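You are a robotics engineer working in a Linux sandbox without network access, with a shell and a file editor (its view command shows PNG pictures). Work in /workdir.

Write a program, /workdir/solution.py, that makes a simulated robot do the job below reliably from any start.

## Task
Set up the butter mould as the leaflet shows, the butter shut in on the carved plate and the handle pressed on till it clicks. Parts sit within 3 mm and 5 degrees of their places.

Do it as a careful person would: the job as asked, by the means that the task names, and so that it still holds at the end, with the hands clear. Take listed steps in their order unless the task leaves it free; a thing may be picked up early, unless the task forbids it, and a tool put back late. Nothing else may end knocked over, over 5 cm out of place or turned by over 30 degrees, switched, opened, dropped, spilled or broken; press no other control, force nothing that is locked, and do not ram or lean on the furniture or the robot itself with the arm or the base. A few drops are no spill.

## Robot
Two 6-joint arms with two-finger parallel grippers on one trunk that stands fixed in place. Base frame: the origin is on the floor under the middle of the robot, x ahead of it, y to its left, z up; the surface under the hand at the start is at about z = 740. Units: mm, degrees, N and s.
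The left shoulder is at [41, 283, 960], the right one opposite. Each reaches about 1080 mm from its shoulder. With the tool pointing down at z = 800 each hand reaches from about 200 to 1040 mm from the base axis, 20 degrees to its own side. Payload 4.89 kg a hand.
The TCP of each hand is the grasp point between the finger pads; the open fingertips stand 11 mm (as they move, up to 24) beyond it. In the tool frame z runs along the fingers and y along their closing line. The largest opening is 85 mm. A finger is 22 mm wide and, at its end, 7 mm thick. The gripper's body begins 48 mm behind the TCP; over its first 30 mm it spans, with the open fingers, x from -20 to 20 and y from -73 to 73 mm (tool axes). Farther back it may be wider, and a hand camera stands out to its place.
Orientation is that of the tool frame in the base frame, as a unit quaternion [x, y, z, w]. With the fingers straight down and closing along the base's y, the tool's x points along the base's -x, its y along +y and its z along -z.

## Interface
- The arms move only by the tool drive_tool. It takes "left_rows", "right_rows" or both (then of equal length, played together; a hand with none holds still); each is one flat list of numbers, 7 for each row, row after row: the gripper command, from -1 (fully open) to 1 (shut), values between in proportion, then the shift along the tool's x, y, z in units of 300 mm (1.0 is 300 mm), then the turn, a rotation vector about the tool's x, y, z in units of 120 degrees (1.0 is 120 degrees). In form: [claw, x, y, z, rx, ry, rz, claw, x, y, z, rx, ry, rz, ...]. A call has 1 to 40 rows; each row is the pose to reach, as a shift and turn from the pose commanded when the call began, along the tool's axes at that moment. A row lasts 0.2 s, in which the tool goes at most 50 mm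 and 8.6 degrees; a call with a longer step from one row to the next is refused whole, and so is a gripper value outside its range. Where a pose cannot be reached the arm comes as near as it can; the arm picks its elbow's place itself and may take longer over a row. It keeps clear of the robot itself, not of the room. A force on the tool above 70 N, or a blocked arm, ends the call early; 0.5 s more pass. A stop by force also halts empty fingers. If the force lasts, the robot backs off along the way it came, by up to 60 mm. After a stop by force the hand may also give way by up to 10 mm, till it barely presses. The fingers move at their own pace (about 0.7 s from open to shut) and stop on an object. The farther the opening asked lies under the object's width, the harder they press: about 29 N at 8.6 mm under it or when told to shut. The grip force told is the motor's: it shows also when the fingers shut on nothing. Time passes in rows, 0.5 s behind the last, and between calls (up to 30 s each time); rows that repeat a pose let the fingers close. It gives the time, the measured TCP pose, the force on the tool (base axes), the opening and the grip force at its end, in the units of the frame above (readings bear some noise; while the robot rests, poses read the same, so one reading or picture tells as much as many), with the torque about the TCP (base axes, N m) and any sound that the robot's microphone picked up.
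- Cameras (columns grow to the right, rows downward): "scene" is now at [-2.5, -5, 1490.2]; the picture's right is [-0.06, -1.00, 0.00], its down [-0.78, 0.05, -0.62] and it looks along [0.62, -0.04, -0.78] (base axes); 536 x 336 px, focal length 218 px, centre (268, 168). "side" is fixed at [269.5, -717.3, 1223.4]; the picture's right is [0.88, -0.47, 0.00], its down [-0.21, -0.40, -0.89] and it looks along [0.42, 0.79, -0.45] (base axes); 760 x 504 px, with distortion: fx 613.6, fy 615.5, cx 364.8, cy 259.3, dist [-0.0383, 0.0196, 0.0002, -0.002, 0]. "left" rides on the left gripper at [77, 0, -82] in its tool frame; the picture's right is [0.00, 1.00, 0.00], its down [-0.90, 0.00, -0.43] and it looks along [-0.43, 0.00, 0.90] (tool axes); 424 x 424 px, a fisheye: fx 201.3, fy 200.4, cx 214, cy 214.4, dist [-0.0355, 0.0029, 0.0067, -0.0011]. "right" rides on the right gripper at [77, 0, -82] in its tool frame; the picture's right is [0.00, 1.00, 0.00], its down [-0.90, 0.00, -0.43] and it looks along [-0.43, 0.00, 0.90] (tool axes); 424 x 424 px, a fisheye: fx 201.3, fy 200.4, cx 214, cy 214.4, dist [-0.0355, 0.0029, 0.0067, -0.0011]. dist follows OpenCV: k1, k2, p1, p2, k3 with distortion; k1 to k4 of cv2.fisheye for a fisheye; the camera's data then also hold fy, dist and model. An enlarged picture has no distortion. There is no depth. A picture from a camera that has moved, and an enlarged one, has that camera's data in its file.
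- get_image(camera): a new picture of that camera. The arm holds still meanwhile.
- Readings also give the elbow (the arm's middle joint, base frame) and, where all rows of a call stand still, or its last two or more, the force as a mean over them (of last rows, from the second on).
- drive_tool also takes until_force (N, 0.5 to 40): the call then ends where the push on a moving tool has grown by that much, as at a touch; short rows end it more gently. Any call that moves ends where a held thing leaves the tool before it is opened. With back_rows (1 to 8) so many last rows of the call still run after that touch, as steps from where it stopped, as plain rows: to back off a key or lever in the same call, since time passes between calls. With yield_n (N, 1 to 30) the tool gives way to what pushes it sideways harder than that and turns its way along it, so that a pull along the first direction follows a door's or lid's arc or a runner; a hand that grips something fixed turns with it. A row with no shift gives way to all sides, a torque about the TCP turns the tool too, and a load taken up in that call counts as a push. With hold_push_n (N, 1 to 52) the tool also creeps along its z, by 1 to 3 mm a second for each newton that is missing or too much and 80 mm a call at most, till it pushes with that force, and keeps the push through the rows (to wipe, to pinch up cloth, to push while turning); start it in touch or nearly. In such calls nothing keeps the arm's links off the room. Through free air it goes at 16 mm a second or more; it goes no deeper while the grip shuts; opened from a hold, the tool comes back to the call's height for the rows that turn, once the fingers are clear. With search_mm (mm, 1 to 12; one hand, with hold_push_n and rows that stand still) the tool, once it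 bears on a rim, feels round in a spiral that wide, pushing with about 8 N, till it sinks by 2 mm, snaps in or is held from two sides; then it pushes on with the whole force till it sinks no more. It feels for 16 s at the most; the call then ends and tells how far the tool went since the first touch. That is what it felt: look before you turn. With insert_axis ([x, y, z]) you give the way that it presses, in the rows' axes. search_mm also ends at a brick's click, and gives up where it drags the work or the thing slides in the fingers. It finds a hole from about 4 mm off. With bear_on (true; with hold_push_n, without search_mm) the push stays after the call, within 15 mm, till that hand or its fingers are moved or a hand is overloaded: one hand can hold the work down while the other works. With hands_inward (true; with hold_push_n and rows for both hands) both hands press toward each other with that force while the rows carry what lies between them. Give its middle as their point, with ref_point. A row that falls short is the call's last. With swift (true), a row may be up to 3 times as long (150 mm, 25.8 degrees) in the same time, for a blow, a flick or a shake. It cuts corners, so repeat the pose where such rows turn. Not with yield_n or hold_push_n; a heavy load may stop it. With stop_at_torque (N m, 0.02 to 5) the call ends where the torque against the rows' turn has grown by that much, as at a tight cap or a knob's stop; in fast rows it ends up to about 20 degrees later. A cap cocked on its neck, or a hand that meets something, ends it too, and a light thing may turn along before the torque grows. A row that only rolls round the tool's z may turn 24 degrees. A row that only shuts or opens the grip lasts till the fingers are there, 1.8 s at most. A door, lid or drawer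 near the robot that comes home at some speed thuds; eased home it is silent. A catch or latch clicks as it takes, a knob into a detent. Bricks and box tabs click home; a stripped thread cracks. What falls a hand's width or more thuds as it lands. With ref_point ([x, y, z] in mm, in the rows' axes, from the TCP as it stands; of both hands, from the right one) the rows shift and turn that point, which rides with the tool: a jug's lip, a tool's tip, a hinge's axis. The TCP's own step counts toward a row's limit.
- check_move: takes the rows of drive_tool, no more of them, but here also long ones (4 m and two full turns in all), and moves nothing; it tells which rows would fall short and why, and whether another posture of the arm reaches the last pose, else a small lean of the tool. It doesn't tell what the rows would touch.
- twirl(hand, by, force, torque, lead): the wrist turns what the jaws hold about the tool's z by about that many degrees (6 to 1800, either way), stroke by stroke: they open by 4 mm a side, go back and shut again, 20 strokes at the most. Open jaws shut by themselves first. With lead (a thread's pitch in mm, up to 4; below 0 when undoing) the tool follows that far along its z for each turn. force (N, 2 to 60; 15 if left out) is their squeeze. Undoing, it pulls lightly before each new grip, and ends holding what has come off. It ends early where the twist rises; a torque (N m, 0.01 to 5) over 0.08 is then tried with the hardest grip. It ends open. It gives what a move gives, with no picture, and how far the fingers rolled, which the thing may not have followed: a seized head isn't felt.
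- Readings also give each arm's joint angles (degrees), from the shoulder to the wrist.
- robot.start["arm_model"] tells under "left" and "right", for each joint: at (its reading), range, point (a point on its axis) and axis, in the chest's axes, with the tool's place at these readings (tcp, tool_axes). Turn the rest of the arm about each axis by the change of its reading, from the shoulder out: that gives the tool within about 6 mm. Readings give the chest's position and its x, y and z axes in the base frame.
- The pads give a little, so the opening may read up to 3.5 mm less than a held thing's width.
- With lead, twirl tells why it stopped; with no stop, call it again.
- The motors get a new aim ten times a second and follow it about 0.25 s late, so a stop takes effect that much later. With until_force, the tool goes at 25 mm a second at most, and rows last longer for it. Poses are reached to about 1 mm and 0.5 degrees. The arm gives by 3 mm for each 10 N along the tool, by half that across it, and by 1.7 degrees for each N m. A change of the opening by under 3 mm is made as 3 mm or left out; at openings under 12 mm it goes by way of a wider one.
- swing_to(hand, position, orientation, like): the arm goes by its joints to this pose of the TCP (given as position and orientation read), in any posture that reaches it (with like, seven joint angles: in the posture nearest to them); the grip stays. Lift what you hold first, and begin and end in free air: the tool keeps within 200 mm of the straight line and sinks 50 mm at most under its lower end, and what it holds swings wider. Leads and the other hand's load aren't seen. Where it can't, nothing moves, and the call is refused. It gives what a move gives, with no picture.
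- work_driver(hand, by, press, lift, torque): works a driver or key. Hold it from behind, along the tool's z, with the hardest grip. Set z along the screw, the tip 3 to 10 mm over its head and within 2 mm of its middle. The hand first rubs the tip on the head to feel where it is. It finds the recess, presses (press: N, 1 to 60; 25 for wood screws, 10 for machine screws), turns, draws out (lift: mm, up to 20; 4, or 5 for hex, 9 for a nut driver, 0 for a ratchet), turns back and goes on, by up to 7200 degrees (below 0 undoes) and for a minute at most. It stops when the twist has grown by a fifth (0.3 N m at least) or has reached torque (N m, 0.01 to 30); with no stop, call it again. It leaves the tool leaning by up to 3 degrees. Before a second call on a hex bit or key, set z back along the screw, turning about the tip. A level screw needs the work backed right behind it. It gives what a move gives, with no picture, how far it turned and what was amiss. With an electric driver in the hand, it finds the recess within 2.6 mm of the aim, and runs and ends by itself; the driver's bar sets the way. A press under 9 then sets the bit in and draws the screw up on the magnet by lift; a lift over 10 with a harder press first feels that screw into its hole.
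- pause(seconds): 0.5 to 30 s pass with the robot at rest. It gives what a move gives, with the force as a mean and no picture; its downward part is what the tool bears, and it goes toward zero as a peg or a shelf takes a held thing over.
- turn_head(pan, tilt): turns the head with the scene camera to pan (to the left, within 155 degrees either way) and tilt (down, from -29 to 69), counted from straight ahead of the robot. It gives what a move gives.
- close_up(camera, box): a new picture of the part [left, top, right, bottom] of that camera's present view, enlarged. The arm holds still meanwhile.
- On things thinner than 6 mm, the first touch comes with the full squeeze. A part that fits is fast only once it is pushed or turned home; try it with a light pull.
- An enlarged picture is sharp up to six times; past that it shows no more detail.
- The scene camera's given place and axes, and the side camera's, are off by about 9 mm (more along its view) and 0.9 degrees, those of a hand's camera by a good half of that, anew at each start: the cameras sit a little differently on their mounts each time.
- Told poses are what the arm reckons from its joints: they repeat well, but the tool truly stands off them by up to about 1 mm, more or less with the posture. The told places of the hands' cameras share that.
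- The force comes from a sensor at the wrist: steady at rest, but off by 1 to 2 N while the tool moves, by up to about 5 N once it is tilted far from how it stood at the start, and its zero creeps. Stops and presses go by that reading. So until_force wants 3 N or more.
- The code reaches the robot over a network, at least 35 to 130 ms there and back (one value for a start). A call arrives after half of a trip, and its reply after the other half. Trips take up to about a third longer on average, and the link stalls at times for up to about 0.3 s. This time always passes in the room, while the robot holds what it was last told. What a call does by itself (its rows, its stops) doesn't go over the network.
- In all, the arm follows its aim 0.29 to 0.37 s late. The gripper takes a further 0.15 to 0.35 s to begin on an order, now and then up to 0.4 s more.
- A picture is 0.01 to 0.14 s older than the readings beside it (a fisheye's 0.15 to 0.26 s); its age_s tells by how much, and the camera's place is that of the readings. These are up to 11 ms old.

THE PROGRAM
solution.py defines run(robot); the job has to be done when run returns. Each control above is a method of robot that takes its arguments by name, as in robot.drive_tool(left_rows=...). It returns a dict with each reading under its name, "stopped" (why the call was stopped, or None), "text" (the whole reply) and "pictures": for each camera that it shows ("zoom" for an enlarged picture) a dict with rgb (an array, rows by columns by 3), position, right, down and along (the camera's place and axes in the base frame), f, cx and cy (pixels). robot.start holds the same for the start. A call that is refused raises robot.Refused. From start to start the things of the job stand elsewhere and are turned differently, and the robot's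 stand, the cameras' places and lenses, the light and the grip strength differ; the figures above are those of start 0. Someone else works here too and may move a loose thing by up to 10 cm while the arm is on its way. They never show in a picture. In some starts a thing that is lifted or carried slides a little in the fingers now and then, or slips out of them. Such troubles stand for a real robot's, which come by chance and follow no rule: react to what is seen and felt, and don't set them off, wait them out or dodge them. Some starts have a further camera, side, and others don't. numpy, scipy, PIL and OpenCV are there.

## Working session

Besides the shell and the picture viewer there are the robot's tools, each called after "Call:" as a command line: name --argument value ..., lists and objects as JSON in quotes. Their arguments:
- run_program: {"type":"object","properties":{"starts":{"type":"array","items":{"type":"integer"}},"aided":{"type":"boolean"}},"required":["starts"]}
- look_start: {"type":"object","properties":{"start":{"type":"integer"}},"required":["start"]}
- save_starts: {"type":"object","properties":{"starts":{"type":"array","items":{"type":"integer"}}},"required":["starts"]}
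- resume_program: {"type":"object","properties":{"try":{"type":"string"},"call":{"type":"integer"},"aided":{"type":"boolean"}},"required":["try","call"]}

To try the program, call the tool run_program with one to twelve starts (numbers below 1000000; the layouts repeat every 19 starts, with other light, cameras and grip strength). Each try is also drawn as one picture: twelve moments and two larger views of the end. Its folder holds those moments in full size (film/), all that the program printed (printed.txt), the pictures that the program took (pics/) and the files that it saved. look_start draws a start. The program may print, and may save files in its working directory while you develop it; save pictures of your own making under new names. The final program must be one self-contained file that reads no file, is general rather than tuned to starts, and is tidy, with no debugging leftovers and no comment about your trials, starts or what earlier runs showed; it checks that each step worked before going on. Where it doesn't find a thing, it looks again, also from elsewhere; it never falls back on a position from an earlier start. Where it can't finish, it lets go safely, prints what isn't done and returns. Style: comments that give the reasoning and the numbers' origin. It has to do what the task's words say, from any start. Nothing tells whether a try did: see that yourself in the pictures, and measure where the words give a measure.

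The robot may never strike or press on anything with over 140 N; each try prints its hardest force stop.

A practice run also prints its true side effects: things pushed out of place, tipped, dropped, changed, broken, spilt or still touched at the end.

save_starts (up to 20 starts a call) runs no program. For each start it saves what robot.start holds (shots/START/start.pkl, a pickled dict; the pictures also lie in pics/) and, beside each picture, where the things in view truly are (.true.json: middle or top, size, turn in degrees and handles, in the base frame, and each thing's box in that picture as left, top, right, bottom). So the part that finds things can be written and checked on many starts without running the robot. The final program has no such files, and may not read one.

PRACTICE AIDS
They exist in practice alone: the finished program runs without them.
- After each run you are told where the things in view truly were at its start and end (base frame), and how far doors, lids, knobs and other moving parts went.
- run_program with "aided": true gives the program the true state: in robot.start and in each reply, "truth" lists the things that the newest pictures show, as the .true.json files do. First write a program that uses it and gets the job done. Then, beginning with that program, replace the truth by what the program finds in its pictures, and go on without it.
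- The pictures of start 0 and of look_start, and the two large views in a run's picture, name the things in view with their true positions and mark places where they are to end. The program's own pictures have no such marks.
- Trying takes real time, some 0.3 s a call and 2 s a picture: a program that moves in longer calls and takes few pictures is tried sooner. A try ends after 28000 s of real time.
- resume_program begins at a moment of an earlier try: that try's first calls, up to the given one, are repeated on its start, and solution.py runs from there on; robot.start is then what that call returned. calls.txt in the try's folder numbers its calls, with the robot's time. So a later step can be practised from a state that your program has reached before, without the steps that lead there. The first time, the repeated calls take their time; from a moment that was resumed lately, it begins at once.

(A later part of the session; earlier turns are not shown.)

Call:
run_program --starts '[3106,3107,3108,3109,3110,3111]'

```text
start 3106: the program ran to its end; ended at 726 s after 363 calls; force stops 0; side effects: none; picture: runs/071_start3106/film.png
truly, at the start (base frame, mm): carved plate middle [511.0, -63.0, 755.0], turned 45.0 degrees; long mould side middle [595.0, 250.0, 786.0], turned -90.0 degrees; short mould end middle [720.0, 250.0, 780.0], turned -90.0 degrees; long mould side middle [655.0, 250.0, 786.0], turned -90.0 degrees; short mould end middle [780.0, 250.0, 780.0], turned -90.0 degrees; cold butter pat middle [568.0, -169.0, 769.0], turned -173.0 degrees; mould presser middle [764.0, -218.0, 771.0], turned 68.0 degrees; presser handle middle [611.0, -89.0, 773.0], turned -31.0 degrees; grooved marble slab middle [635.0,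 50.0, 765.0], turned -90.0 degrees; butter board middle [685.0, 50.0, 752.0], turned -90.0 degrees
truly, at the end (base frame, mm): carved plate middle [635.0, 50.0, 779.0], turned 90.0 degrees; long mould side middle [606.0, 49.0, 800.0], turned -90.0 degrees; short mould end middle [635.0, -1.0, 806.0], turned 0.0 degrees; long mould side middle [664.0, 49.0, 800.0], turned -90.0 degrees; short mould end middle [635.0, 100.0, 806.0], turned 0.0 degrees; cold butter pat middle [636.0, 49.0, 805.0], turned -90.0 degrees; mould presser middle [635.0, 50.0, 841.0], turned 90.0 degrees; presser handle middle [635.0, 50.0, 865.0], turned -33.0 degrees
truly, parts that move: linen top drawer slides from 0 (shut) to 230 (open) mm: 0 at the start, 0 to 0 on the way, 0 at the end; linen second drawer slides from 0 (shut) to 230 (open) mm: -0 at the start, -0 to -0 on the way, -0 at the end
Looking again, as the long side slipped out of the fingers.
Looking again, as the long side slipped out of the fingers.
Looking again, as the butter is no longer where it was.
The mould is set up and the handle has clicked.

start 3107: the program ran to its end; ended at 563 s after 293 calls; force stops 0; side effects: none; picture: runs/071_start3107/film.png
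truly, at the start (base frame, mm): carved plate middle [536.0, -217.0, 761.0], turned 23.0 degrees; long mould side middle [545.0, 250.0, 786.0], turned -90.0 degrees; short mould end middle [670.0, 250.0, 780.0], turned -90.0 degrees; long mould side middle [605.0, 250.0, 786.0], turned -90.0 degrees; short mould end middle [730.0, 250.0, 780.0], turned -90.0 degrees; cold butter pat middle [637.0, -155.0, 769.0], turned -79.0 degrees; mould presser middle [456.0, -73.0, 766.0], turned -66.0 degrees; presser handle middle [777.0, -175.0, 773.0], turned 6.0 degrees; grooved marble slab middle [585.0, 50.0, 765.0], turned -90.0 degrees; butter board middle [635.0, 50.0, 752.0], turned -90.0 degrees; gingerbread figure middle [520.0, 337.0, 567.0], turned -90.0 degrees; gingerbread wall middle [580.0, 295.0, 564.0], turned -90.0 degrees
truly, at the end (base frame, mm): carved plate middle [585.0, 50.0, 779.0], turned 90.0 degrees; long mould side middle [556.0, 49.0, 800.0], turned -90.0 degrees; short mould end middle [585.0, -1.0, 806.0], turned 0.0 degrees; long mould side middle [614.0, 49.0, 800.0], turned -90.0 degrees; short mould end middle [585.0, 100.0, 806.0], turned 0.0 degrees; cold butter pat middle [586.0, 49.0, 805.0], turned -90.0 degrees; mould presser middle [585.0, 50.0, 841.0], turned -90.0 degrees; presser handle middle [585.0, 50.0, 865.0], turned -1.0 degrees
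truly, parts that move: linen top drawer slides from 0 (shut) to 230 (open) mm: 0 at the start, 0 to 0 on the way, 0 at the end; linen second drawer slides from 0 (shut) to 230 (open) mm: -0 at the start, -0 to -0 on the way, -0 at the end
The mould is set up and the handle has clicked.

start 3108: the program ran to its end; ended at 543 s after 292 calls; force stops 0; side effects: none; picture: runs/071_start3108/film.png
truly, at the start (base frame, mm): carved plate middle [594.0, -232.0, 761.0], turned -18.0 degrees; long mould side middle [595.0, 250.0, 786.0], turned -90.0 degrees; short mould end middle [720.0, 250.0, 780.0], turned -90.0 degrees; long mould side middle [655.0, 250.0, 786.0], turned -90.0 degrees; short mould end middle [780.0, 250.0, 780.0], turned -90.0 degrees; cold butter pat middle [730.0, -100.0, 769.0], turned 170.0 degrees; mould presser middle [758.0, -214.0, 771.0], turned 28.0 degrees; presser handle middle [826.0, -47.0, 773.0], turned -34.0 degrees; linen top drawer middle [834.0, -565.0, 754.0], slid to 0.0 (shut 0.0, open 230.0); butter board middle [685.0, 50.0, 752.0], turned -90.0 degrees; grooved marble slab middle [635.0, 50.0, 765.0], turned -90.0 degrees
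truly, at the end (base frame, mm): carved plate middle [635.0, 50.0, 779.0], turned -90.0 degrees; long mould side middle [606.0, 49.0, 800.0], turned -90.0 degrees; short mould end middle [635.0, -1.0, 806.0], turned 0.0 degrees; long mould side middle [664.0, 49.0, 800.0], turned -90.0 degrees; short mould end middle [635.0, 100.0, 806.0], turned 0.0 degrees; cold butter pat middle [634.0, 50.0, 805.0], turned 90.0 degrees; mould presser middle [635.0, 50.0, 841.0], turned 90.0 degrees; presser handle middle [635.0, 50.0, 865.0], turned -27.0 degrees
truly, parts that move: linen top drawer slides from 0 (shut) to 230 (open) mm: 0 at the start, 0 to 0 on the way, 0 at the end; linen second drawer slides from 0 (shut) to 230 (open) mm: -0 at the start, -0 to -0 on the way, -0 at the end
The mould is set up and the handle has clicked.

start 3109: the program ran to its end; ended at 803 s after 391 calls; force stops 0; side effects: none; picture: runs/071_start3109/film.png
truly, at the start (base frame, mm): carved plate middle [631.0, -181.0, 761.0], turned 66.0 degrees; long mould side middle [645.0, 250.0, 786.0], turned -90.0 degrees; short mould end middle [770.0, 250.0, 780.0], turned -90.0 degrees; long mould side middle [705.0, 250.0, 786.0], turned -90.0 degrees; short mould end middle [830.0, 250.0, 780.0], turned -90.0 degrees; cold butter pat middle [731.0, -138.0, 769.0], turned 12.0 degrees; mould presser middle [853.0, -156.0, 771.0], turned -29.0 degrees; presser handle middle [572.0, 182.0, 761.0], turned -140.0 degrees; grooved marble slab middle [685.0, 50.0, 765.0], turned -90.0 degrees; butter board middle [735.0, 50.0, 752.0], turned -90.0 degrees
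truly, at the end (base frame, mm): carved plate middle [686.0, 50.0, 779.0], turned 90.0 degrees; long mould side middle [656.0, 49.0, 800.0], turned -90.0 degrees; short mould end middle [685.0, -1.0, 806.0], turned 180.0 degrees; long mould side middle [714.0, 49.0, 800.0], turned -90.0 degrees; short mould end middle [685.0, 100.0, 806.0], turned 180.0 degrees; cold butter pat middle [686.0, 48.0, 805.0], turned 90.0 degrees; mould presser middle [686.0, 50.0, 841.0], turned -90.0 degrees; presser handle middle [686.0, 50.0, 865.0], turned -143.0 degrees
truly, parts that move: linen top drawer slides from 0 (shut) to 230 (open) mm: 0 at the start, 0 to 0 on the way, 0 at the end
Looking again, as the long side slipped out of the fingers.
Looking again, as the presser is no longer where it was.
Looking again, as the presser is no longer where it was.
The mould is set up and the handle has clicked.

start 3110: the program ran to its end; ended at 608 s after 316 calls; force stops 0; side effects: none; picture: runs/071_start3110/film.png
truly, at the start (base frame, mm): carved plate middle [916.0, -208.0, 761.0], turned 125.0 degrees; long mould side middle [745.0, 200.0, 786.0], turned -90.0 degrees; short mould end middle [870.0, 200.0, 780.0], turned -90.0 degrees; long mould side middle [805.0, 200.0, 786.0], turned -90.0 degrees; short mould end middle [930.0, 200.0, 780.0], turned -90.0 degrees; cold butter pat middle [788.0, -168.0, 769.0], turned -152.0 degrees; mould presser middle [921.0, 22.0, 771.0], turned -109.0 degrees; presser handle middle [548.0, -165.0, 758.0], turned -104.0 degrees
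truly, at the end (base frame, mm): carved plate middle [785.0, 0.0, 779.0], turned 90.0 degrees; long mould side middle [756.0, -1.0, 800.0], turned -90.0 degrees; short mould end middle [785.0, -51.0, 806.0], turned 0.0 degrees; long mould side middle [814.0, -1.0, 800.0], turned -90.0 degrees; short mould end middle [785.0, 50.0, 806.0], turned 0.0 degrees; cold butter pat middle [786.0, -1.0, 805.0], turned -90.0 degrees; mould presser middle [785.0, 0.0, 841.0], turned -90.0 degrees; presser handle middle [785.0, 0.0, 865.0], turned -176.0 degrees
truly, parts that move: linen top drawer slides from 0 (shut) to 230 (open) mm: 0 at the start, 0 to 0 on the way, 0 at the end
Looking again, as the handle slipped out of the fingers.
The mould is set up and the handle has clicked.

start 3111: the program ran to its end; ended at 648 s after 332 calls; force stops 0; side effects: none; picture: runs/071_start3111/film.png
truly, at the start (base frame, mm): carved plate middle [559.0, -248.0, 751.0], turned -117.0 degrees; long mould side middle [645.0, 200.0, 786.0], turned -90.0 degrees; short mould end middle [770.0, 200.0, 780.0], turned -90.0 degrees; long mould side middle [705.0, 200.0, 786.0], turned -90.0 degrees; short mould end middle [830.0, 200.0, 780.0], turned -90.0 degrees; cold butter pat middle [713.0, -164.0, 769.0], turned 60.0 degrees; mould presser middle [802.0, 2.0, 771.0], turned 78.0 degrees; presser handle middle [957.0, -132.0, 761.0], turned 144.0 degrees; grooved marble slab middle [685.0, 0.0, 765.0], turned -90.0 degrees
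truly, at the end (base frame, mm): carved plate middle [686.0, 0.0, 779.0], turned -90.0 degrees; long mould side middle [656.0, -1.0, 800.0], turned -90.0 degrees; short mould end middle [685.0, -51.0, 806.0], turned 0.0 degrees; long mould side middle [714.0, -1.0, 800.0], turned -90.0 degrees; short mould end middle [685.0, 50.0, 806.0], turned 0.0 degrees; cold butter pat middle [685.0, -1.0, 805.0], turned 90.0 degrees; mould presser middle [685.0, 0.0, 841.0], turned 90.0 degrees; presser handle middle [685.0, 0.0, 865.0], turned -12.0 degrees
Looking again, as the presser slipped out of the fingers.
The mould is set up and the handle has clicked.
```

```bash
cd /workdir && cmp solution.py final_v14.py && echo same && wc -l solution.py
```

```text
same
1909 solution.py
```

Call:
run_program --starts '[3112,3113,3114,3115,3116,3117]'

```text
start 3112: the program ran to its end; ended at 542 s after 294 calls; force stops 0; side effects: none; picture: runs/072_start3112/film.png
truly, at the start (base frame, mm): carved plate middle [507.0, -316.0, 761.0], turned 46.0 degrees; long mould side middle [545.0, 150.0, 786.0], turned -90.0 degrees; short mould end middle [670.0, 150.0, 780.0], turned -90.0 degrees; long mould side middle [605.0, 150.0, 786.0], turned -90.0 degrees; short mould end middle [730.0, 150.0, 780.0], turned -90.0 degrees; cold butter pat middle [617.0, -297.0, 769.0], turned 51.0 degrees; mould presser middle [553.0, -194.0, 771.0], turned -164.0 degrees; presser handle middle [763.0, -153.0, 773.0], turned -117.0 degrees; grooved marble slab middle [585.0, -50.0, 765.0], turned -90.0 degrees; butter board middle [635.0, -50.0, 752.0], turned -90.0 degrees
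truly, at the end (base frame, mm): carved plate middle [585.0, -50.0, 779.0], turned 91.0 degrees; long mould side middle [556.0, -51.0, 800.0], turned -90.0 degrees; short mould end middle [585.0, -101.0, 806.0], turned 0.0 degrees; long mould side middle [614.0, -50.0, 800.0], turned -90.0 degrees; short mould end middle [585.0, 0.0, 806.0], turned 0.0 degrees; cold butter pat middle [586.0, -49.0, 805.0], turned 90.0 degrees; mould presser middle [586.0, -50.0, 841.0], turned -90.0 degrees; presser handle middle [586.0, -50.0, 865.0], turned -117.0 degrees
truly, parts that move: linen top drawer slides from 0 (shut) to 230 (open) mm: 0 at the start, 0 to 0 on the way, 0 at the end; linen second drawer slides from 0 (shut) to 230 (open) mm: -0 at the start, -0 to -0 on the way, -0 at the end
The mould is set up and the handle has clicked.

start 3113: the program ran to its end; ended at 535 s after 293 calls; force stops 0; side effects: none; picture: runs/072_start3113/film.png
truly, at the start (base frame, mm): carved plate middle [977.0, -222.0, 761.0], turned 81.0 degrees; long mould side middle [745.0, 150.0, 786.0], turned -90.0 degrees; short mould end middle [870.0, 150.0, 780.0], turned -90.0 degrees; long mould side middle [805.0, 150.0, 786.0], turned -90.0 degrees; short mould end middle [930.0, 150.0, 780.0], turned -90.0 degrees; cold butter pat middle [856.0, -217.0, 769.0], turned -34.0 degrees; mould presser middle [728.0, -244.0, 771.0], turned 7.0 degrees; presser handle middle [828.0, -323.0, 773.0], turned 119.0 degrees; grooved marble slab middle [785.0, -50.0, 765.0], turned -90.0 degrees; butter board middle [835.0, -50.0, 752.0], turned -90.0 degrees
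truly, at the end (base frame, mm): carved plate middle [785.0, -50.0, 779.0], turned 90.0 degrees; long mould side middle [756.0, -51.0, 800.0], turned -90.0 degrees; short mould end middle [785.0, -101.0, 806.0], turned -180.0 degrees; long mould side middle [814.0, -51.0, 800.0], turned -90.0 degrees; short mould end middle [785.0, 0.0, 806.0], turned 0.0 degrees; cold butter pat middle [785.0, -50.0, 805.0], turned -90.0 degrees; mould presser middle [785.0, -50.0, 841.0], turned 90.0 degrees; presser handle middle [785.0, -50.0, 865.0], turned 129.0 degrees
truly, parts that move: linen top drawer slides from 0 (shut) to 230 (open) mm: 0 at the start, 0 to 0 on the way, 0 at the end; linen second drawer slides from 0 (shut) to 230 (open) mm: -0 at the start, -0 to -0 on the way, -0 at the end
The mould is set up and the handle has clicked.

start 3114: the program ran to its end; ended at 542 s after 294 calls; force stops 0; side effects: none; picture: runs/072_start3114/film.png
truly, at the start (base frame, mm): carved plate middle [511.0, -186.0, 751.0], turned 114.0 degrees; long mould side middle [595.0, 150.0, 786.0], turned -90.0 degrees; short mould end middle [720.0, 150.0, 780.0], turned -90.0 degrees; long mould side middle [655.0, 150.0, 786.0], turned -90.0 degrees; short mould end middle [780.0, 150.0, 780.0], turned -90.0 degrees; cold butter pat middle [631.0, -193.0, 769.0], turned 178.0 degrees; mould presser middle [824.0, -166.0, 771.0], turned 12.0 degrees; presser handle middle [855.0, 73.0, 761.0], turned 174.0 degrees; grooved marble slab middle [635.0, -50.0, 765.0], turned -90.0 degrees; butter board middle [685.0, -50.0, 752.0], turned -90.0 degrees; linen top drawer middle [834.0, -665.0, 754.0], slid to 0.0 (shut 0.0, open 230.0)
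truly, at the end (base frame, mm): carved plate middle [635.0, -50.0, 779.0], turned 90.0 degrees; long mould side middle [606.0, -51.0, 800.0], turned -90.0 degrees; short mould end middle [635.0, -101.0, 806.0], turned 0.0 degrees; long mould side middle [664.0, -51.0, 800.0], turned -90.0 degrees; short mould end middle [635.0, 0.0, 806.0], turned 0.0 degrees; cold butter pat middle [634.0, -50.0, 805.0], turned 90.0 degrees; mould presser middle [636.0, -51.0, 841.0], turned 90.0 degrees; presser handle middle [636.0, -51.0, 865.0], turned 175.0 degrees
truly, parts that move: linen top drawer slides from 0 (shut) to 230 (open) mm: 0 at the start, 0 to 0 on the way, 0 at the end
The mould is set up and the handle has clicked.

start 3115: the program ran to its end; ended at 612 s after 328 calls; force stops 0; side effects: none; picture: runs/072_start3115/film.png
truly, at the start (base frame, mm): carved plate middle [702.0, -169.0, 761.0], turned -101.0 degrees; long mould side middle [695.0, 300.0, 786.0], turned -90.0 degrees; short mould end middle [820.0, 300.0, 780.0], turned -90.0 degrees; long mould side middle [755.0, 300.0, 786.0], turned -90.0 degrees; short mould end middle [880.0, 300.0, 780.0], turned -90.0 degrees; cold butter pat middle [584.0, -70.0, 757.0], turned -149.0 degrees; mould presser middle [865.0, -107.0, 771.0], turned -73.0 degrees; presser handle middle [571.0, 97.0, 761.0], turned -31.0 degrees; grooved marble slab middle [735.0, 100.0, 765.0], turned -90.0 degrees; butter board middle [785.0, 100.0, 752.0], turned -90.0 degrees
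truly, at the end (base frame, mm): carved plate middle [735.0, 100.0, 779.0], turned -90.0 degrees; long mould side middle [706.0, 99.0, 800.0], turned -90.0 degrees; short mould end middle [735.0, 49.0, 806.0], turned 0.0 degrees; long mould side middle [764.0, 99.0, 800.0], turned -90.0 degrees; short mould end middle [735.0, 150.0, 806.0], turned 0.0 degrees; cold butter pat middle [734.0, 100.0, 805.0], turned -90.0 degrees; mould presser middle [736.0, 100.0, 841.0], turned -90.0 degrees; presser handle middle [736.0, 100.0, 865.0], turned -120.0 degrees
truly, parts that move: linen top drawer slides from 0 (shut) to 230 (open) mm: 0 at the start, 0 to 0 on the way, 0 at the end
The mould is set up and the handle has clicked.

start 3116: the program ran to its end; ended at 543 s after 294 calls; force stops 0; side effects: none; picture: runs/072_start3116/film.png
truly, at the start (base frame, mm): carved plate middle [576.0, -236.0, 761.0], turned -107.0 degrees; long mould side middle [545.0, 150.0, 786.0], turned -90.0 degrees; short mould end middle [670.0, 150.0, 780.0], turned -90.0 degrees; long mould side middle [605.0, 150.0, 786.0], turned -90.0 degrees; short mould end middle [730.0, 150.0, 780.0], turned -90.0 degrees; cold butter pat middle [447.0, -267.0, 757.0], turned -90.0 degrees; mould presser middle [728.0, -9.0, 771.0], turned -129.0 degrees; presser handle middle [693.0, -252.0, 773.0], turned -82.0 degrees; butter mould leaflet middle [954.0, -79.0, 873.0], turned -86.0 degrees; grooved marble slab middle [585.0, -50.0, 765.0], turned -90.0 degrees; glass middle [1090.0, -480.0, 948.0], turned -90.0 degrees; linen top drawer middle [784.0, -665.0, 754.0], slid to 0.0 (shut 0.0, open 230.0); butter board middle [635.0, -50.0, 752.0], turned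 -90.0 degrees
truly, at the end (base frame, mm): carved plate middle [585.0, -50.0, 779.0], turned -90.0 degrees; long mould side middle [556.0, -51.0, 800.0], turned -90.0 degrees; short mould end middle [585.0, -101.0, 806.0], turned 0.0 degrees; long mould side middle [614.0, -51.0, 800.0], turned -90.0 degrees; short mould end middle [585.0, 0.0, 806.0], turned 0.0 degrees; cold butter pat middle [584.0, -50.0, 805.0], turned -90.0 degrees; mould presser middle [585.0, -51.0, 841.0], turned -90.0 degrees; presser handle middle [585.0, -51.0, 865.0], turned -77.0 degrees
truly, parts that move: linen top drawer slides from 0 (shut) to 230 (open) mm: 0 at the start, 0 to 0 on the way, 0 at the end
The mould is set up and the handle has clicked.

start 3117: the program ran to its end; ended at 531 s after 294 calls; force stops 0; side effects: none; picture: runs/072_start3117/film.png
truly, at the start (base frame, mm): carved plate middle [553.0, 89.0, 751.0], turned 39.0 degrees; long mould side middle [645.0, 150.0, 786.0], turned -90.0 degrees; short mould end middle [770.0, 150.0, 780.0], turned -90.0 degrees; long mould side middle [705.0, 150.0, 786.0], turned -90.0 degrees; short mould end middle [830.0, 150.0, 780.0], turned -90.0 degrees; cold butter pat middle [656.0, -331.0, 769.0], turned -169.0 degrees; mould presser middle [829.0, -15.0, 771.0], turned -40.0 degrees; presser handle middle [459.0, -44.0, 757.0], turned 108.0 degrees; grooved marble slab middle [685.0, -50.0, 765.0], turned -90.0 degrees; butter board middle [735.0, -50.0, 752.0], turned -90.0 degrees
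truly, at the end (base frame, mm): carved plate middle [685.0, -50.0, 779.0], turned 90.0 degrees; long mould side middle [656.0, -50.0, 800.0], turned -90.0 degrees; short mould end middle [685.0, -101.0, 806.0], turned 180.0 degrees; long mould side middle [714.0, -50.0, 800.0], turned -90.0 degrees; short mould end middle [685.0, 0.0, 806.0], turned 180.0 degrees; cold butter pat middle [685.0, -51.0, 805.0], turned -90.0 degrees; mould presser middle [686.0, -50.0, 841.0], turned -90.0 degrees; presser handle middle [686.0, -50.0, 865.0], turned 125.0 degrees
truly, parts that move: linen top drawer slides from 0 (shut) to 230 (open) mm: 0 at the start, 0 to 0 on the way, 0 at the end; linen second drawer slides from 0 (shut) to 230 (open) mm: -0 at the start, -0 to -0 on the way, -0 at the end
The mould is set up and the handle has clicked.
```

```bash
cd /workdir
for d in runs/072_*; do echo "== $d"; cat $d/printed.txt; grep -ci click $d/calls.txt; grep -i -n "thud\|left the tool\|slip" $d/calls.txt | cut -c1-250; done; head -5 runs/072_start3115/calls.txt | cut -c1-300
```

```text
== runs/072_start3112
The mould is set up and the handle has clicked.
0
== runs/072_start3113
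The mould is set up and the handle has clicked.
0
== runs/072_start3114
The mould is set up and the handle has clicked.
0
== runs/072_start3115
The mould is set up and the handle has clicked.
0
== runs/072_start3116
The mould is set up and the handle has clicked.
0
== runs/072_start3117
The mould is set up and the handle has clicked.
0
1 2.4 s drive_tool
2 5.0 s drive_tool
3 5.0 s get_image
4 8.7 s drive_tool
5 8.7 s close_up
```

View /workdir/runs/072_start3115/film.png

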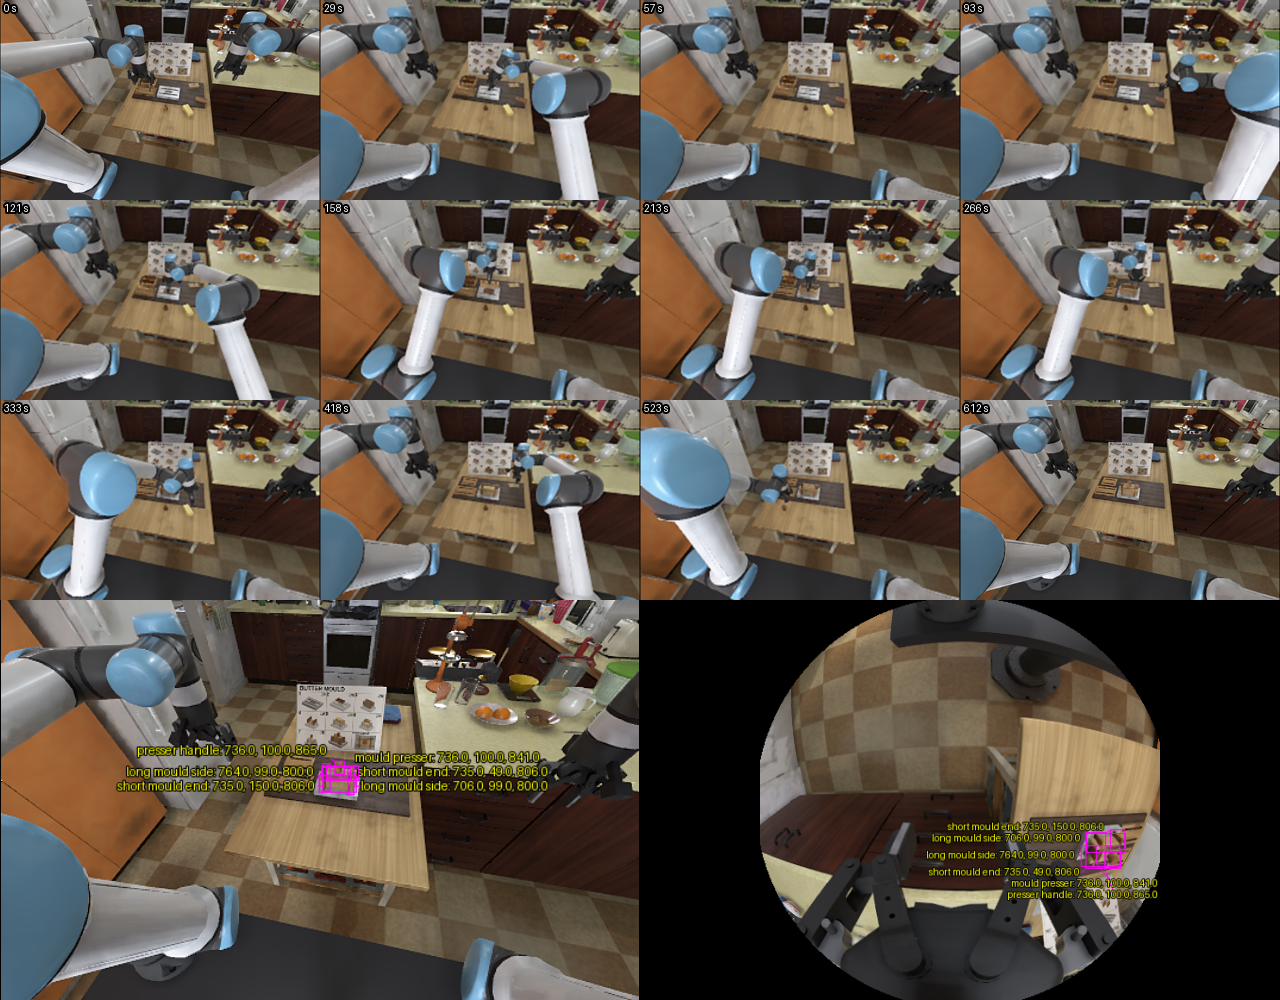

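```bash
cd /workdir && ls runs/072_start3115/pics | grep -v json | tr '\n' ' '; echo; ls runs/072_start3114/pics | grep -v json | tr '\n' ' '; echo; sed -n 255,330p runs/072_start3115/calls.txt | tr '\n' ';'; cat pics.py
```

```text
000_left.png 000_right.png 000_scene.png 000_side.png 003_scene.png 005_zoom.png 008_zoom.png 010_zoom.png 013_zoom.png 017_zoom.png 019_zoom.png 022_zoom.png 025_zoom.png 027_zoom.png 030_zoom.png 032_zoom.png 036_zoom.png 039_zoom.png 041_zoom.png 044_zoom.png 048_zoom.png 051_zoom.png 055_zoom.png 060_zoom.png 062_zoom.png 063_zoom.png 066_zoom.png 067_zoom.png 070_zoom.png 071_zoom.png 078_zoom.png 080_zoom.png 083_zoom.png 085_zoom.png 089_zoom.png 093_zoom.png 096_zoom.png 097_zoom.png 099_zoom.png 100_zoom.png 104_zoom.png 105_zoom.png 110_zoom.png 112_zoom.png 114_zoom.png 117_zoom.png 120_zoom.png 125_zoom.png 127_zoom.png 128_zoom.png 130_zoom.png 131_zoom.png 135_zoom.png 136_zoom.png 140_zoom.png 143_zoom.png 145_zoom.png 147_zoom.png 151_zoom.png 155_zoom.png 157_zoom.png 158_zoom.png 161_zoom.png 162_zoom.png 165_zoom.png 166_zoom.png 171_zoom.png 173_zoom.png 175_zoom.png 178_zoom.png 181_zoom.png 185_zoom.png 188_zoom.png 189_zoom.png 191_zoom.png 192_zoom.png 195_zoom.png 196_zoom.png 201_zoom.png 203_zoom.png 205_zoom.png 207_zoom.png 210_zoom.png 212_zoom.png 214_zoom.png 217_zoom.png 224_zoom.png 226_zoom.png 227_zoom.png 229_zoom.png 230_zoom.png 233_zoom.png 234_zoom.png 240_zoom.png 242_zoom.png 244_zoom.png 246_zoom.png 254_zoom.png 256_zoom.png 260_zoom.png 264_zoom.png 266_zoom.png 267_zoom.png 269_zoom.png 270_zoom.png 273_zoom.png 274_zoom.png 280_zoom.png 282_zoom.png 284_zoom.png 286_zoom.png 289_zoom.png 294_zoom.png 297_zoom.png 302_zoom.png 304_zoom.png 308_zoom.png 312_zoom.png 315_zoom.png 320_zoom.png 323_zoom.png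 326_zoom.png 330_zoom.png 332_zoom.png 333_zoom.png 335_zoom.png 336_zoom.png 339_zoom.png 340_zoom.png 345_zoom.png 347_zoom.png 354_zoom.png 367_zoom.png 369_zoom.png 
000_left.png 000_right.png 000_scene.png 000_side.png 003_scene.png 005_zoom.png 008_zoom.png 010_zoom.png 013_zoom.png 017_zoom.png 019_zoom.png 022_zoom.png 024_zoom.png 027_zoom.png 029_zoom.png 032_zoom.png 036_zoom.png 038_zoom.png 041_zoom.png 043_zoom.png 046_zoom.png 048_zoom.png 052_zoom.png 057_zoom.png 060_zoom.png 061_zoom.png 063_zoom.png 064_zoom.png 068_zoom.png 069_zoom.png 074_zoom.png 076_zoom.png 080_zoom.png 083_zoom.png 086_zoom.png 091_zoom.png 093_zoom.png 094_zoom.png 097_zoom.png 098_zoom.png 102_zoom.png 103_zoom.png 108_zoom.png 110_zoom.png 112_zoom.png 115_zoom.png 118_zoom.png 123_zoom.png 125_zoom.png 126_zoom.png 128_zoom.png 129_zoom.png 133_zoom.png 134_zoom.png 138_zoom.png 141_zoom.png 143_zoom.png 145_zoom.png 149_zoom.png 153_zoom.png 156_zoom.png 157_zoom.png 159_zoom.png 160_zoom.png 163_zoom.png 164_zoom.png 170_zoom.png 172_zoom.png 176_zoom.png 178_zoom.png 181_zoom.png 186_zoom.png 188_zoom.png 189_zoom.png 191_zoom.png 192_zoom.png 196_zoom.png 197_zoom.png 201_zoom.png 203_zoom.png 205_zoom.png 208_zoom.png 211_zoom.png 213_zoom.png 215_zoom.png 219_zoom.png 225_zoom.png 228_zoom.png 229_zoom.png 231_zoom.png 232_zoom.png 235_zoom.png 236_zoom.png 240_zoom.png 242_zoom.png 245_zoom.png 247_zoom.png 253_zoom.png 256_zoom.png 259_zoom.png 263_zoom.png 265_zoom.png 266_zoom.png 268_zoom.png 269_zoom.png 273_zoom.png 274_zoom.png 278_zoom.png 280_zoom.png 283_zoom.png 286_zoom.png 289_zoom.png 293_zoom.png 295_zoom.png 296_zoom.png 298_zoom.png 299_zoom.png 303_zoom.png 304_zoom.png 308_zoom.png 310_zoom.png 317_zoom.png 331_zoom.png 333_zoom.png 
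255 470.4 s drive_tool;256 470.5 s close_up;257 473.3 s check_move;258 478.3 s drive_tool;259 478.4 s close_up;260 481.2 s drive_tool;261 482.6 s drive_tool;262 484.1 s drive_tool;263 488.3 s drive_tool;264 488.4 s close_up;265 492.0 s drive_tool;266 492.1 s close_up;267 493.9 s check_move;268 496.7 s drive_tool;269 496.8 s close_up;270 500.3 s drive_tool;271 501.8 s drive_tool;272 504.0 s drive_tool;273 504.1 s close_up;274 505.0 s check_move;275 509.2 s drive_tool;276 509.3 s close_up;277 512.3 s drive_tool;278 513.7 s drive_tool;279 515.2 s drive_tool;280 519.2 s drive_tool;281 519.3 s close_up;282 522.9 s drive_tool;283 523.0 s close_up;284 523.7 s check_move;285 526.5 s drive_tool;286 526.6 s close_up;287 530.0 s drive_tool;288 532.2 s drive_tool;289 534.2 s drive_tool;290 534.3 s close_up;291 538.5 s drive_tool;292 538.5 s close_up;293 539.1 s close_up;294 541.3 s drive_tool;295 541.4 s close_up;296 541.8 s close_up;297 544.6 s drive_tool;298 545.7 s pause;299 545.8 s close_up;300 546.2 s close_up;301 547.6 s drive_tool;302 549.1 s drive_tool;303 551.9 s drive_tool;304 552.0 s close_up;305 555.6 s drive_tool;306 555.6 s close_up;307 558.9 s drive_tool;308 561.3 s drive_tool;309 562.4 s pause;310 564.1 s drive_tool;311 565.7 s drive_tool;312 569.5 s drive_tool;313 569.6 s close_up;314 574.0 s drive_tool;315 575.4 s drive_tool;316 576.8 s drive_tool;317 578.4 s drive_tool;318 581.5 s drive_tool;319 586.6 s drive_tool;320 588.6 s drive_tool;321 591.9 s drive_tool;322 597.1 s drive_tool;323 599.1 s drive_tool;324 604.1 s drive_tool;325 604.1 s close_up;326 607.7 s drive_tool;327 607.8 s close_up;328 612.2 s drive_tool;# pics.py RUN first last : contact sheet of a try's zooms by call number
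import glob,sys,cv2,numpy as np
d='runs/'+sys.argv[1]
fs=sorted(glob.glob(d+'/pics/*_zoom.png'))
calls=[l.split() for l in open(d+'/calls.txt')]
cu=[int(c[0]) for c in calls if c[3]=='close_up']
m=dict(zip(cu,fs)); ims=[]
for c in [c for c in cu if int(sys.argv[2])<=c<=int(sys.argv[3])]:
    im=cv2.imread(m[c]); h,w=im.shape[:2]; s=200/max(h,w)
    im=cv2.resize(im,(int(w*s),int(h*s)),interpolation=cv2.INTER_AREA); o=np.zeros((200,200,3),np.uint8); o[:im.shape[0],:im.shape[1]]=im
    cv2.putText(o,str(c),(3,15),0,0.55,(0,255,255),2); ims.append(o)
while len(ims)%7: ims.append(np.zeros((200,200,3),np.uint8))
cv2.imwrite('v/a.png',np.vstack([np.hstack(ims[i:i+7]) for i in range(0,len(ims),7)]))
```

Call:
run_program --starts '[3118,3119,3120,3121,3122,3123,3124]'

```text
start 3118: the program ran to its end; ended at 694 s after 355 calls; force stops 0; side effects: none; picture: runs/073_start3118/film.png
truly, at the start (base frame, mm): carved plate middle [696.0, -134.0, 761.0], turned 168.0 degrees; long mould side middle [745.0, 250.0, 786.0], turned -90.0 degrees; short mould end middle [870.0, 250.0, 780.0], turned -90.0 degrees; long mould side middle [805.0, 250.0, 786.0], turned -90.0 degrees; short mould end middle [930.0, 250.0, 780.0], turned -90.0 degrees; cold butter pat middle [834.0, -92.0, 769.0], turned 14.0 degrees; mould presser middle [951.0, -215.0, 771.0], turned 180.0 degrees; presser handle middle [895.0, 13.0, 773.0], turned -144.0 degrees
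truly, at the end (base frame, mm): carved plate middle [785.0, 50.0, 779.0], turned 90.0 degrees; long mould side middle [756.0, 50.0, 800.0], turned -90.0 degrees; short mould end middle [785.0, -1.0, 806.0], turned 180.0 degrees; long mould side middle [814.0, 49.0, 800.0], turned -90.0 degrees; short mould end middle [785.0, 100.0, 806.0], turned 0.0 degrees; cold butter pat middle [785.0, 49.0, 805.0], turned 90.0 degrees; mould presser middle [785.0, 50.0, 841.0], turned -90.0 degrees; presser handle middle [785.0, 50.0, 865.0], turned -149.0 degrees
truly, parts that move: linen top drawer slides from 0 (shut) to 230 (open) mm: 0 at the start, 0 to 0 on the way, 0 at the end; linen second drawer slides from 0 (shut) to 230 (open) mm: -0 at the start, -0 to -0 on the way, -0 at the end
Looking again, as the carved plate slipped out of the fingers.
Looking again, as the carved plate slipped out of the fingers.
Looking again, as the fingers did not close on the carved plate as they should.
Looking again, as the carved plate is no longer where it was.
The mould is set up and the handle has clicked.

start 3119: the program ran to its end; ended at 540 s after 294 calls; force stops 0; side effects: none; picture: runs/073_start3119/film.png
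truly, at the start (base frame, mm): carved plate middle [761.0, -299.0, 761.0], turned -34.0 degrees; long mould side middle [745.0, 150.0, 786.0], turned -90.0 degrees; short mould end middle [870.0, 150.0, 780.0], turned -90.0 degrees; long mould side middle [805.0, 150.0, 786.0], turned -90.0 degrees; short mould end middle [930.0, 150.0, 780.0], turned -90.0 degrees; cold butter pat middle [638.0, -160.0, 757.0], turned 104.0 degrees; mould presser middle [947.0, -268.0, 771.0], turned 120.0 degrees; presser handle middle [963.0, -173.0, 773.0], turned 47.0 degrees; grooved marble slab middle [785.0, -50.0, 765.0], turned -90.0 degrees
truly, at the end (base frame, mm): carved plate middle [786.0, -50.0, 779.0], turned -90.0 degrees; long mould side middle [756.0, -51.0, 800.0], turned -90.0 degrees; short mould end middle [785.0, -101.0, 806.0], turned -180.0 degrees; long mould side middle [814.0, -50.0, 800.0], turned -90.0 degrees; short mould end middle [785.0, 0.0, 806.0], turned 0.0 degrees; cold butter pat middle [784.0, -49.0, 805.0], turned 90.0 degrees; mould presser middle [785.0, -51.0, 841.0], turned 90.0 degrees; presser handle middle [785.0, -51.0, 865.0], turned 53.0 degrees
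truly, parts that move: linen top drawer slides from 0 (shut) to 230 (open) mm: 0 at the start, 0 to 0 on the way, 0 at the end; linen second drawer slides from 0 (shut) to 230 (open) mm: -0 at the start, -0 to -0 on the way, -0 at the end
The mould is set up and the handle has clicked.

start 3120: the program ran to its end; ended at 544 s after 291 calls; force stops 0; side effects: none; picture: runs/073_start3120/film.png
truly, at the start (base frame, mm): carved plate middle [754.0, -50.0, 761.0], turned 12.0 degrees; long mould side middle [695.0, 300.0, 786.0], turned -90.0 degrees; short mould end middle [820.0, 300.0, 780.0], turned -90.0 degrees; long mould side middle [755.0, 300.0, 786.0], turned -90.0 degrees; short mould end middle [880.0, 300.0, 780.0], turned -90.0 degrees; cold butter pat middle [608.0, -107.0, 764.0], turned -74.0 degrees; mould presser middle [857.0, 22.0, 771.0], turned -90.0 degrees; presser handle middle [949.0, 205.0, 761.0], turned -137.0 degrees; grooved marble slab middle [735.0, 100.0, 765.0], turned -90.0 degrees; butter board middle [785.0, 100.0, 752.0], turned -90.0 degrees
truly, at the end (base frame, mm): carved plate middle [736.0, 100.0, 779.0], turned 90.0 degrees; long mould side middle [706.0, 99.0, 800.0], turned -90.0 degrees; short mould end middle [735.0, 49.0, 806.0], turned 0.0 degrees; long mould side middle [764.0, 99.0, 800.0], turned -90.0 degrees; short mould end middle [735.0, 150.0, 806.0], turned 0.0 degrees; cold butter pat middle [735.0, 100.0, 805.0], turned -90.0 degrees; mould presser middle [735.0, 99.0, 841.0], turned -90.0 degrees; presser handle middle [735.0, 99.0, 865.0], turned -144.0 degrees
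The mould is set up and the handle has clicked.

start 3121: the program ran to its end; ended at 689 s after 347 calls; force stops 0; side effects: none; picture: runs/073_start3121/film.png
truly, at the start (base frame, mm): carved plate middle [658.0, -115.0, 761.0], turned 96.0 degrees; long mould side middle [695.0, 300.0, 786.0], turned -90.0 degrees; short mould end middle [820.0, 300.0, 780.0], turned -90.0 degrees; long mould side middle [755.0, 300.0, 786.0], turned -90.0 degrees; short mould end middle [880.0, 300.0, 780.0], turned -90.0 degrees; cold butter pat middle [948.0, -132.0, 764.0], turned 89.0 degrees; mould presser middle [854.0, -35.0, 771.0], turned -106.0 degrees; presser handle middle [855.0, 131.0, 773.0], turned -27.0 degrees; grooved marble slab middle [735.0, 100.0, 765.0], turned -90.0 degrees
truly, at the end (base frame, mm): carved plate middle [735.0, 100.0, 779.0], turned 90.0 degrees; long mould side middle [706.0, 99.0, 800.0], turned -90.0 degrees; short mould end middle [735.0, 49.0, 806.0], turned 180.0 degrees; long mould side middle [764.0, 99.0, 800.0], turned -90.0 degrees; short mould end middle [735.0, 150.0, 806.0], turned 0.0 degrees; cold butter pat middle [737.0, 100.0, 805.0], turned -90.0 degrees; mould presser middle [735.0, 100.0, 841.0], turned -90.0 degrees; presser handle middle [735.0, 100.0, 865.0], turned -22.0 degrees
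truly, parts that move: linen top drawer slides from 0 (shut) to 230 (open) mm: 0 at the start, 0 to 0 on the way, 0 at the end; linen second drawer slides from 0 (shut) to 230 (open) mm: -0 at the start, -0 to -0 on the way, -0 at the end
Looking again, as the carved plate slipped out of the fingers.
The mould is set up and the handle has clicked.

start 3122: the program ran to its end; ended at 546 s after 293 calls; force stops 0; side effects: none; picture: runs/073_start3122/film.png
truly, at the start (base frame, mm): carved plate middle [607.0, -226.0, 761.0], turned -52.0 degrees; long mould side middle [645.0, 250.0, 786.0], turned -90.0 degrees; short mould end middle [770.0, 250.0, 780.0], turned -90.0 degrees; long mould side middle [705.0, 250.0, 786.0], turned -90.0 degrees; short mould end middle [830.0, 250.0, 780.0], turned -90.0 degrees; cold butter pat middle [715.0, -135.0, 769.0], turned -90.0 degrees; mould presser middle [833.0, -40.0, 771.0], turned -98.0 degrees; presser handle middle [829.0, 50.0, 773.0], turned 12.0 degrees; grooved marble slab middle [685.0, 50.0, 765.0], turned -90.0 degrees; butter board middle [735.0, 50.0, 752.0], turned -90.0 degrees
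truly, at the end (base frame, mm): carved plate middle [685.0, 50.0, 779.0], turned -90.0 degrees; long mould side middle [656.0, 49.0, 800.0], turned -90.0 degrees; short mould end middle [685.0, -1.0, 806.0], turned 0.0 degrees; long mould side middle [714.0, 49.0, 800.0], turned -90.0 degrees; short mould end middle [685.0, 100.0, 806.0], turned 0.0 degrees; cold butter pat middle [684.0, 49.0, 805.0], turned -90.0 degrees; mould presser middle [685.0, 50.0, 841.0], turned -90.0 degrees; presser handle middle [685.0, 50.0, 865.0], turned 16.0 degrees
truly, parts that move: linen top drawer slides from 0 (shut) to 230 (open) mm: 0 at the start, 0 to 0 on the way, 0 at the end
The mould is set up and the handle has clicked.

start 3123: the program ran to its end; ended at 562 s after 294 calls; force stops 0; side effects: none; picture: runs/073_start3123/film.png
truly, at the start (base frame, mm): carved plate middle [749.0, -22.0, 761.0], turned 99.0 degrees; long mould side middle [595.0, 150.0, 786.0], turned -90.0 degrees; short mould end middle [720.0, 150.0, 780.0], turned -90.0 degrees; long mould side middle [655.0, 150.0, 786.0], turned -90.0 degrees; short mould end middle [780.0, 150.0, 780.0], turned -90.0 degrees; cold butter pat middle [492.0, -209.0, 757.0], turned 94.0 degrees; mould presser middle [560.0, -327.0, 771.0], turned 50.0 degrees; presser handle middle [665.0, -235.0, 773.0], turned -34.0 degrees; grooved marble slab middle [635.0, -50.0, 765.0], turned -90.0 degrees; butter board middle [685.0, -50.0, 752.0], turned -90.0 degrees
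truly, at the end (base frame, mm): carved plate middle [635.0, -50.0, 779.0], turned 90.0 degrees; long mould side middle [606.0, -51.0, 800.0], turned -90.0 degrees; short mould end middle [635.0, -101.0, 806.0], turned 180.0 degrees; long mould side middle [664.0, -51.0, 800.0], turned -90.0 degrees; short mould end middle [635.0, 0.0, 806.0], turned -180.0 degrees; cold butter pat middle [634.0, -50.0, 805.0], turned 90.0 degrees; mould presser middle [635.0, -50.0, 841.0], turned 90.0 degrees; presser handle middle [635.0, -50.0, 865.0], turned -34.0 degrees
truly, parts that move: linen top drawer slides from 0 (shut) to 230 (open) mm: 0 at the start, 0 to 0 on the way, 0 at the end
The mould is set up and the handle has clicked.

start 3124: the program ran to its end; ended at 640 s after 335 calls; force stops 0; side effects: none; picture: runs/073_start3124/film.png
truly, at the start (base frame, mm): carved plate middle [602.0, -255.0, 761.0], turned 137.0 degrees; long mould side middle [645.0, 150.0, 786.0], turned -90.0 degrees; short mould end middle [770.0, 150.0, 780.0], turned -90.0 degrees; long mould side middle [705.0, 150.0, 786.0], turned -90.0 degrees; short mould end middle [830.0, 150.0, 780.0], turned -90.0 degrees; cold butter pat middle [828.0, -104.0, 769.0], turned 53.0 degrees; mould presser middle [821.0, 31.0, 771.0], turned -166.0 degrees; presser handle middle [908.0, -224.0, 757.0], turned -104.0 degrees; grooved marble slab middle [685.0, -50.0, 765.0], turned -90.0 degrees; butter board middle [735.0, -50.0, 752.0], turned -90.0 degrees
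truly, at the end (base frame, mm): carved plate middle [685.0, -50.0, 779.0], turned 90.0 degrees; long mould side middle [656.0, -51.0, 800.0], turned -90.0 degrees; short mould end middle [685.0, -101.0, 806.0], turned -180.0 degrees; long mould side middle [714.0, -50.0, 800.0], turned -90.0 degrees; short mould end middle [685.0, 0.0, 806.0], turned 0.0 degrees; cold butter pat middle [686.0, -51.0, 805.0], turned 90.0 degrees; mould presser middle [685.0, -50.0, 841.0], turned -90.0 degrees; presser handle middle [685.0, -50.0, 865.0], turned -162.0 degrees
truly, parts that move: linen top drawer slides from 0 (shut) to 230 (open) mm: 0 at the start, 0 to 0 on the way, 0 at the end
Looking again, as the long side slipped out of the fingers.
The mould is set up and the handle has clicked.
```

```bash
cd /workdir
python3 pics.py 073_start3118 30 120 && cp v/a.png v/a3118.png && python3 pics.py 072_start3115 250 328 && cp v/a.png v/a3115.png
```

```text
(no output)
```

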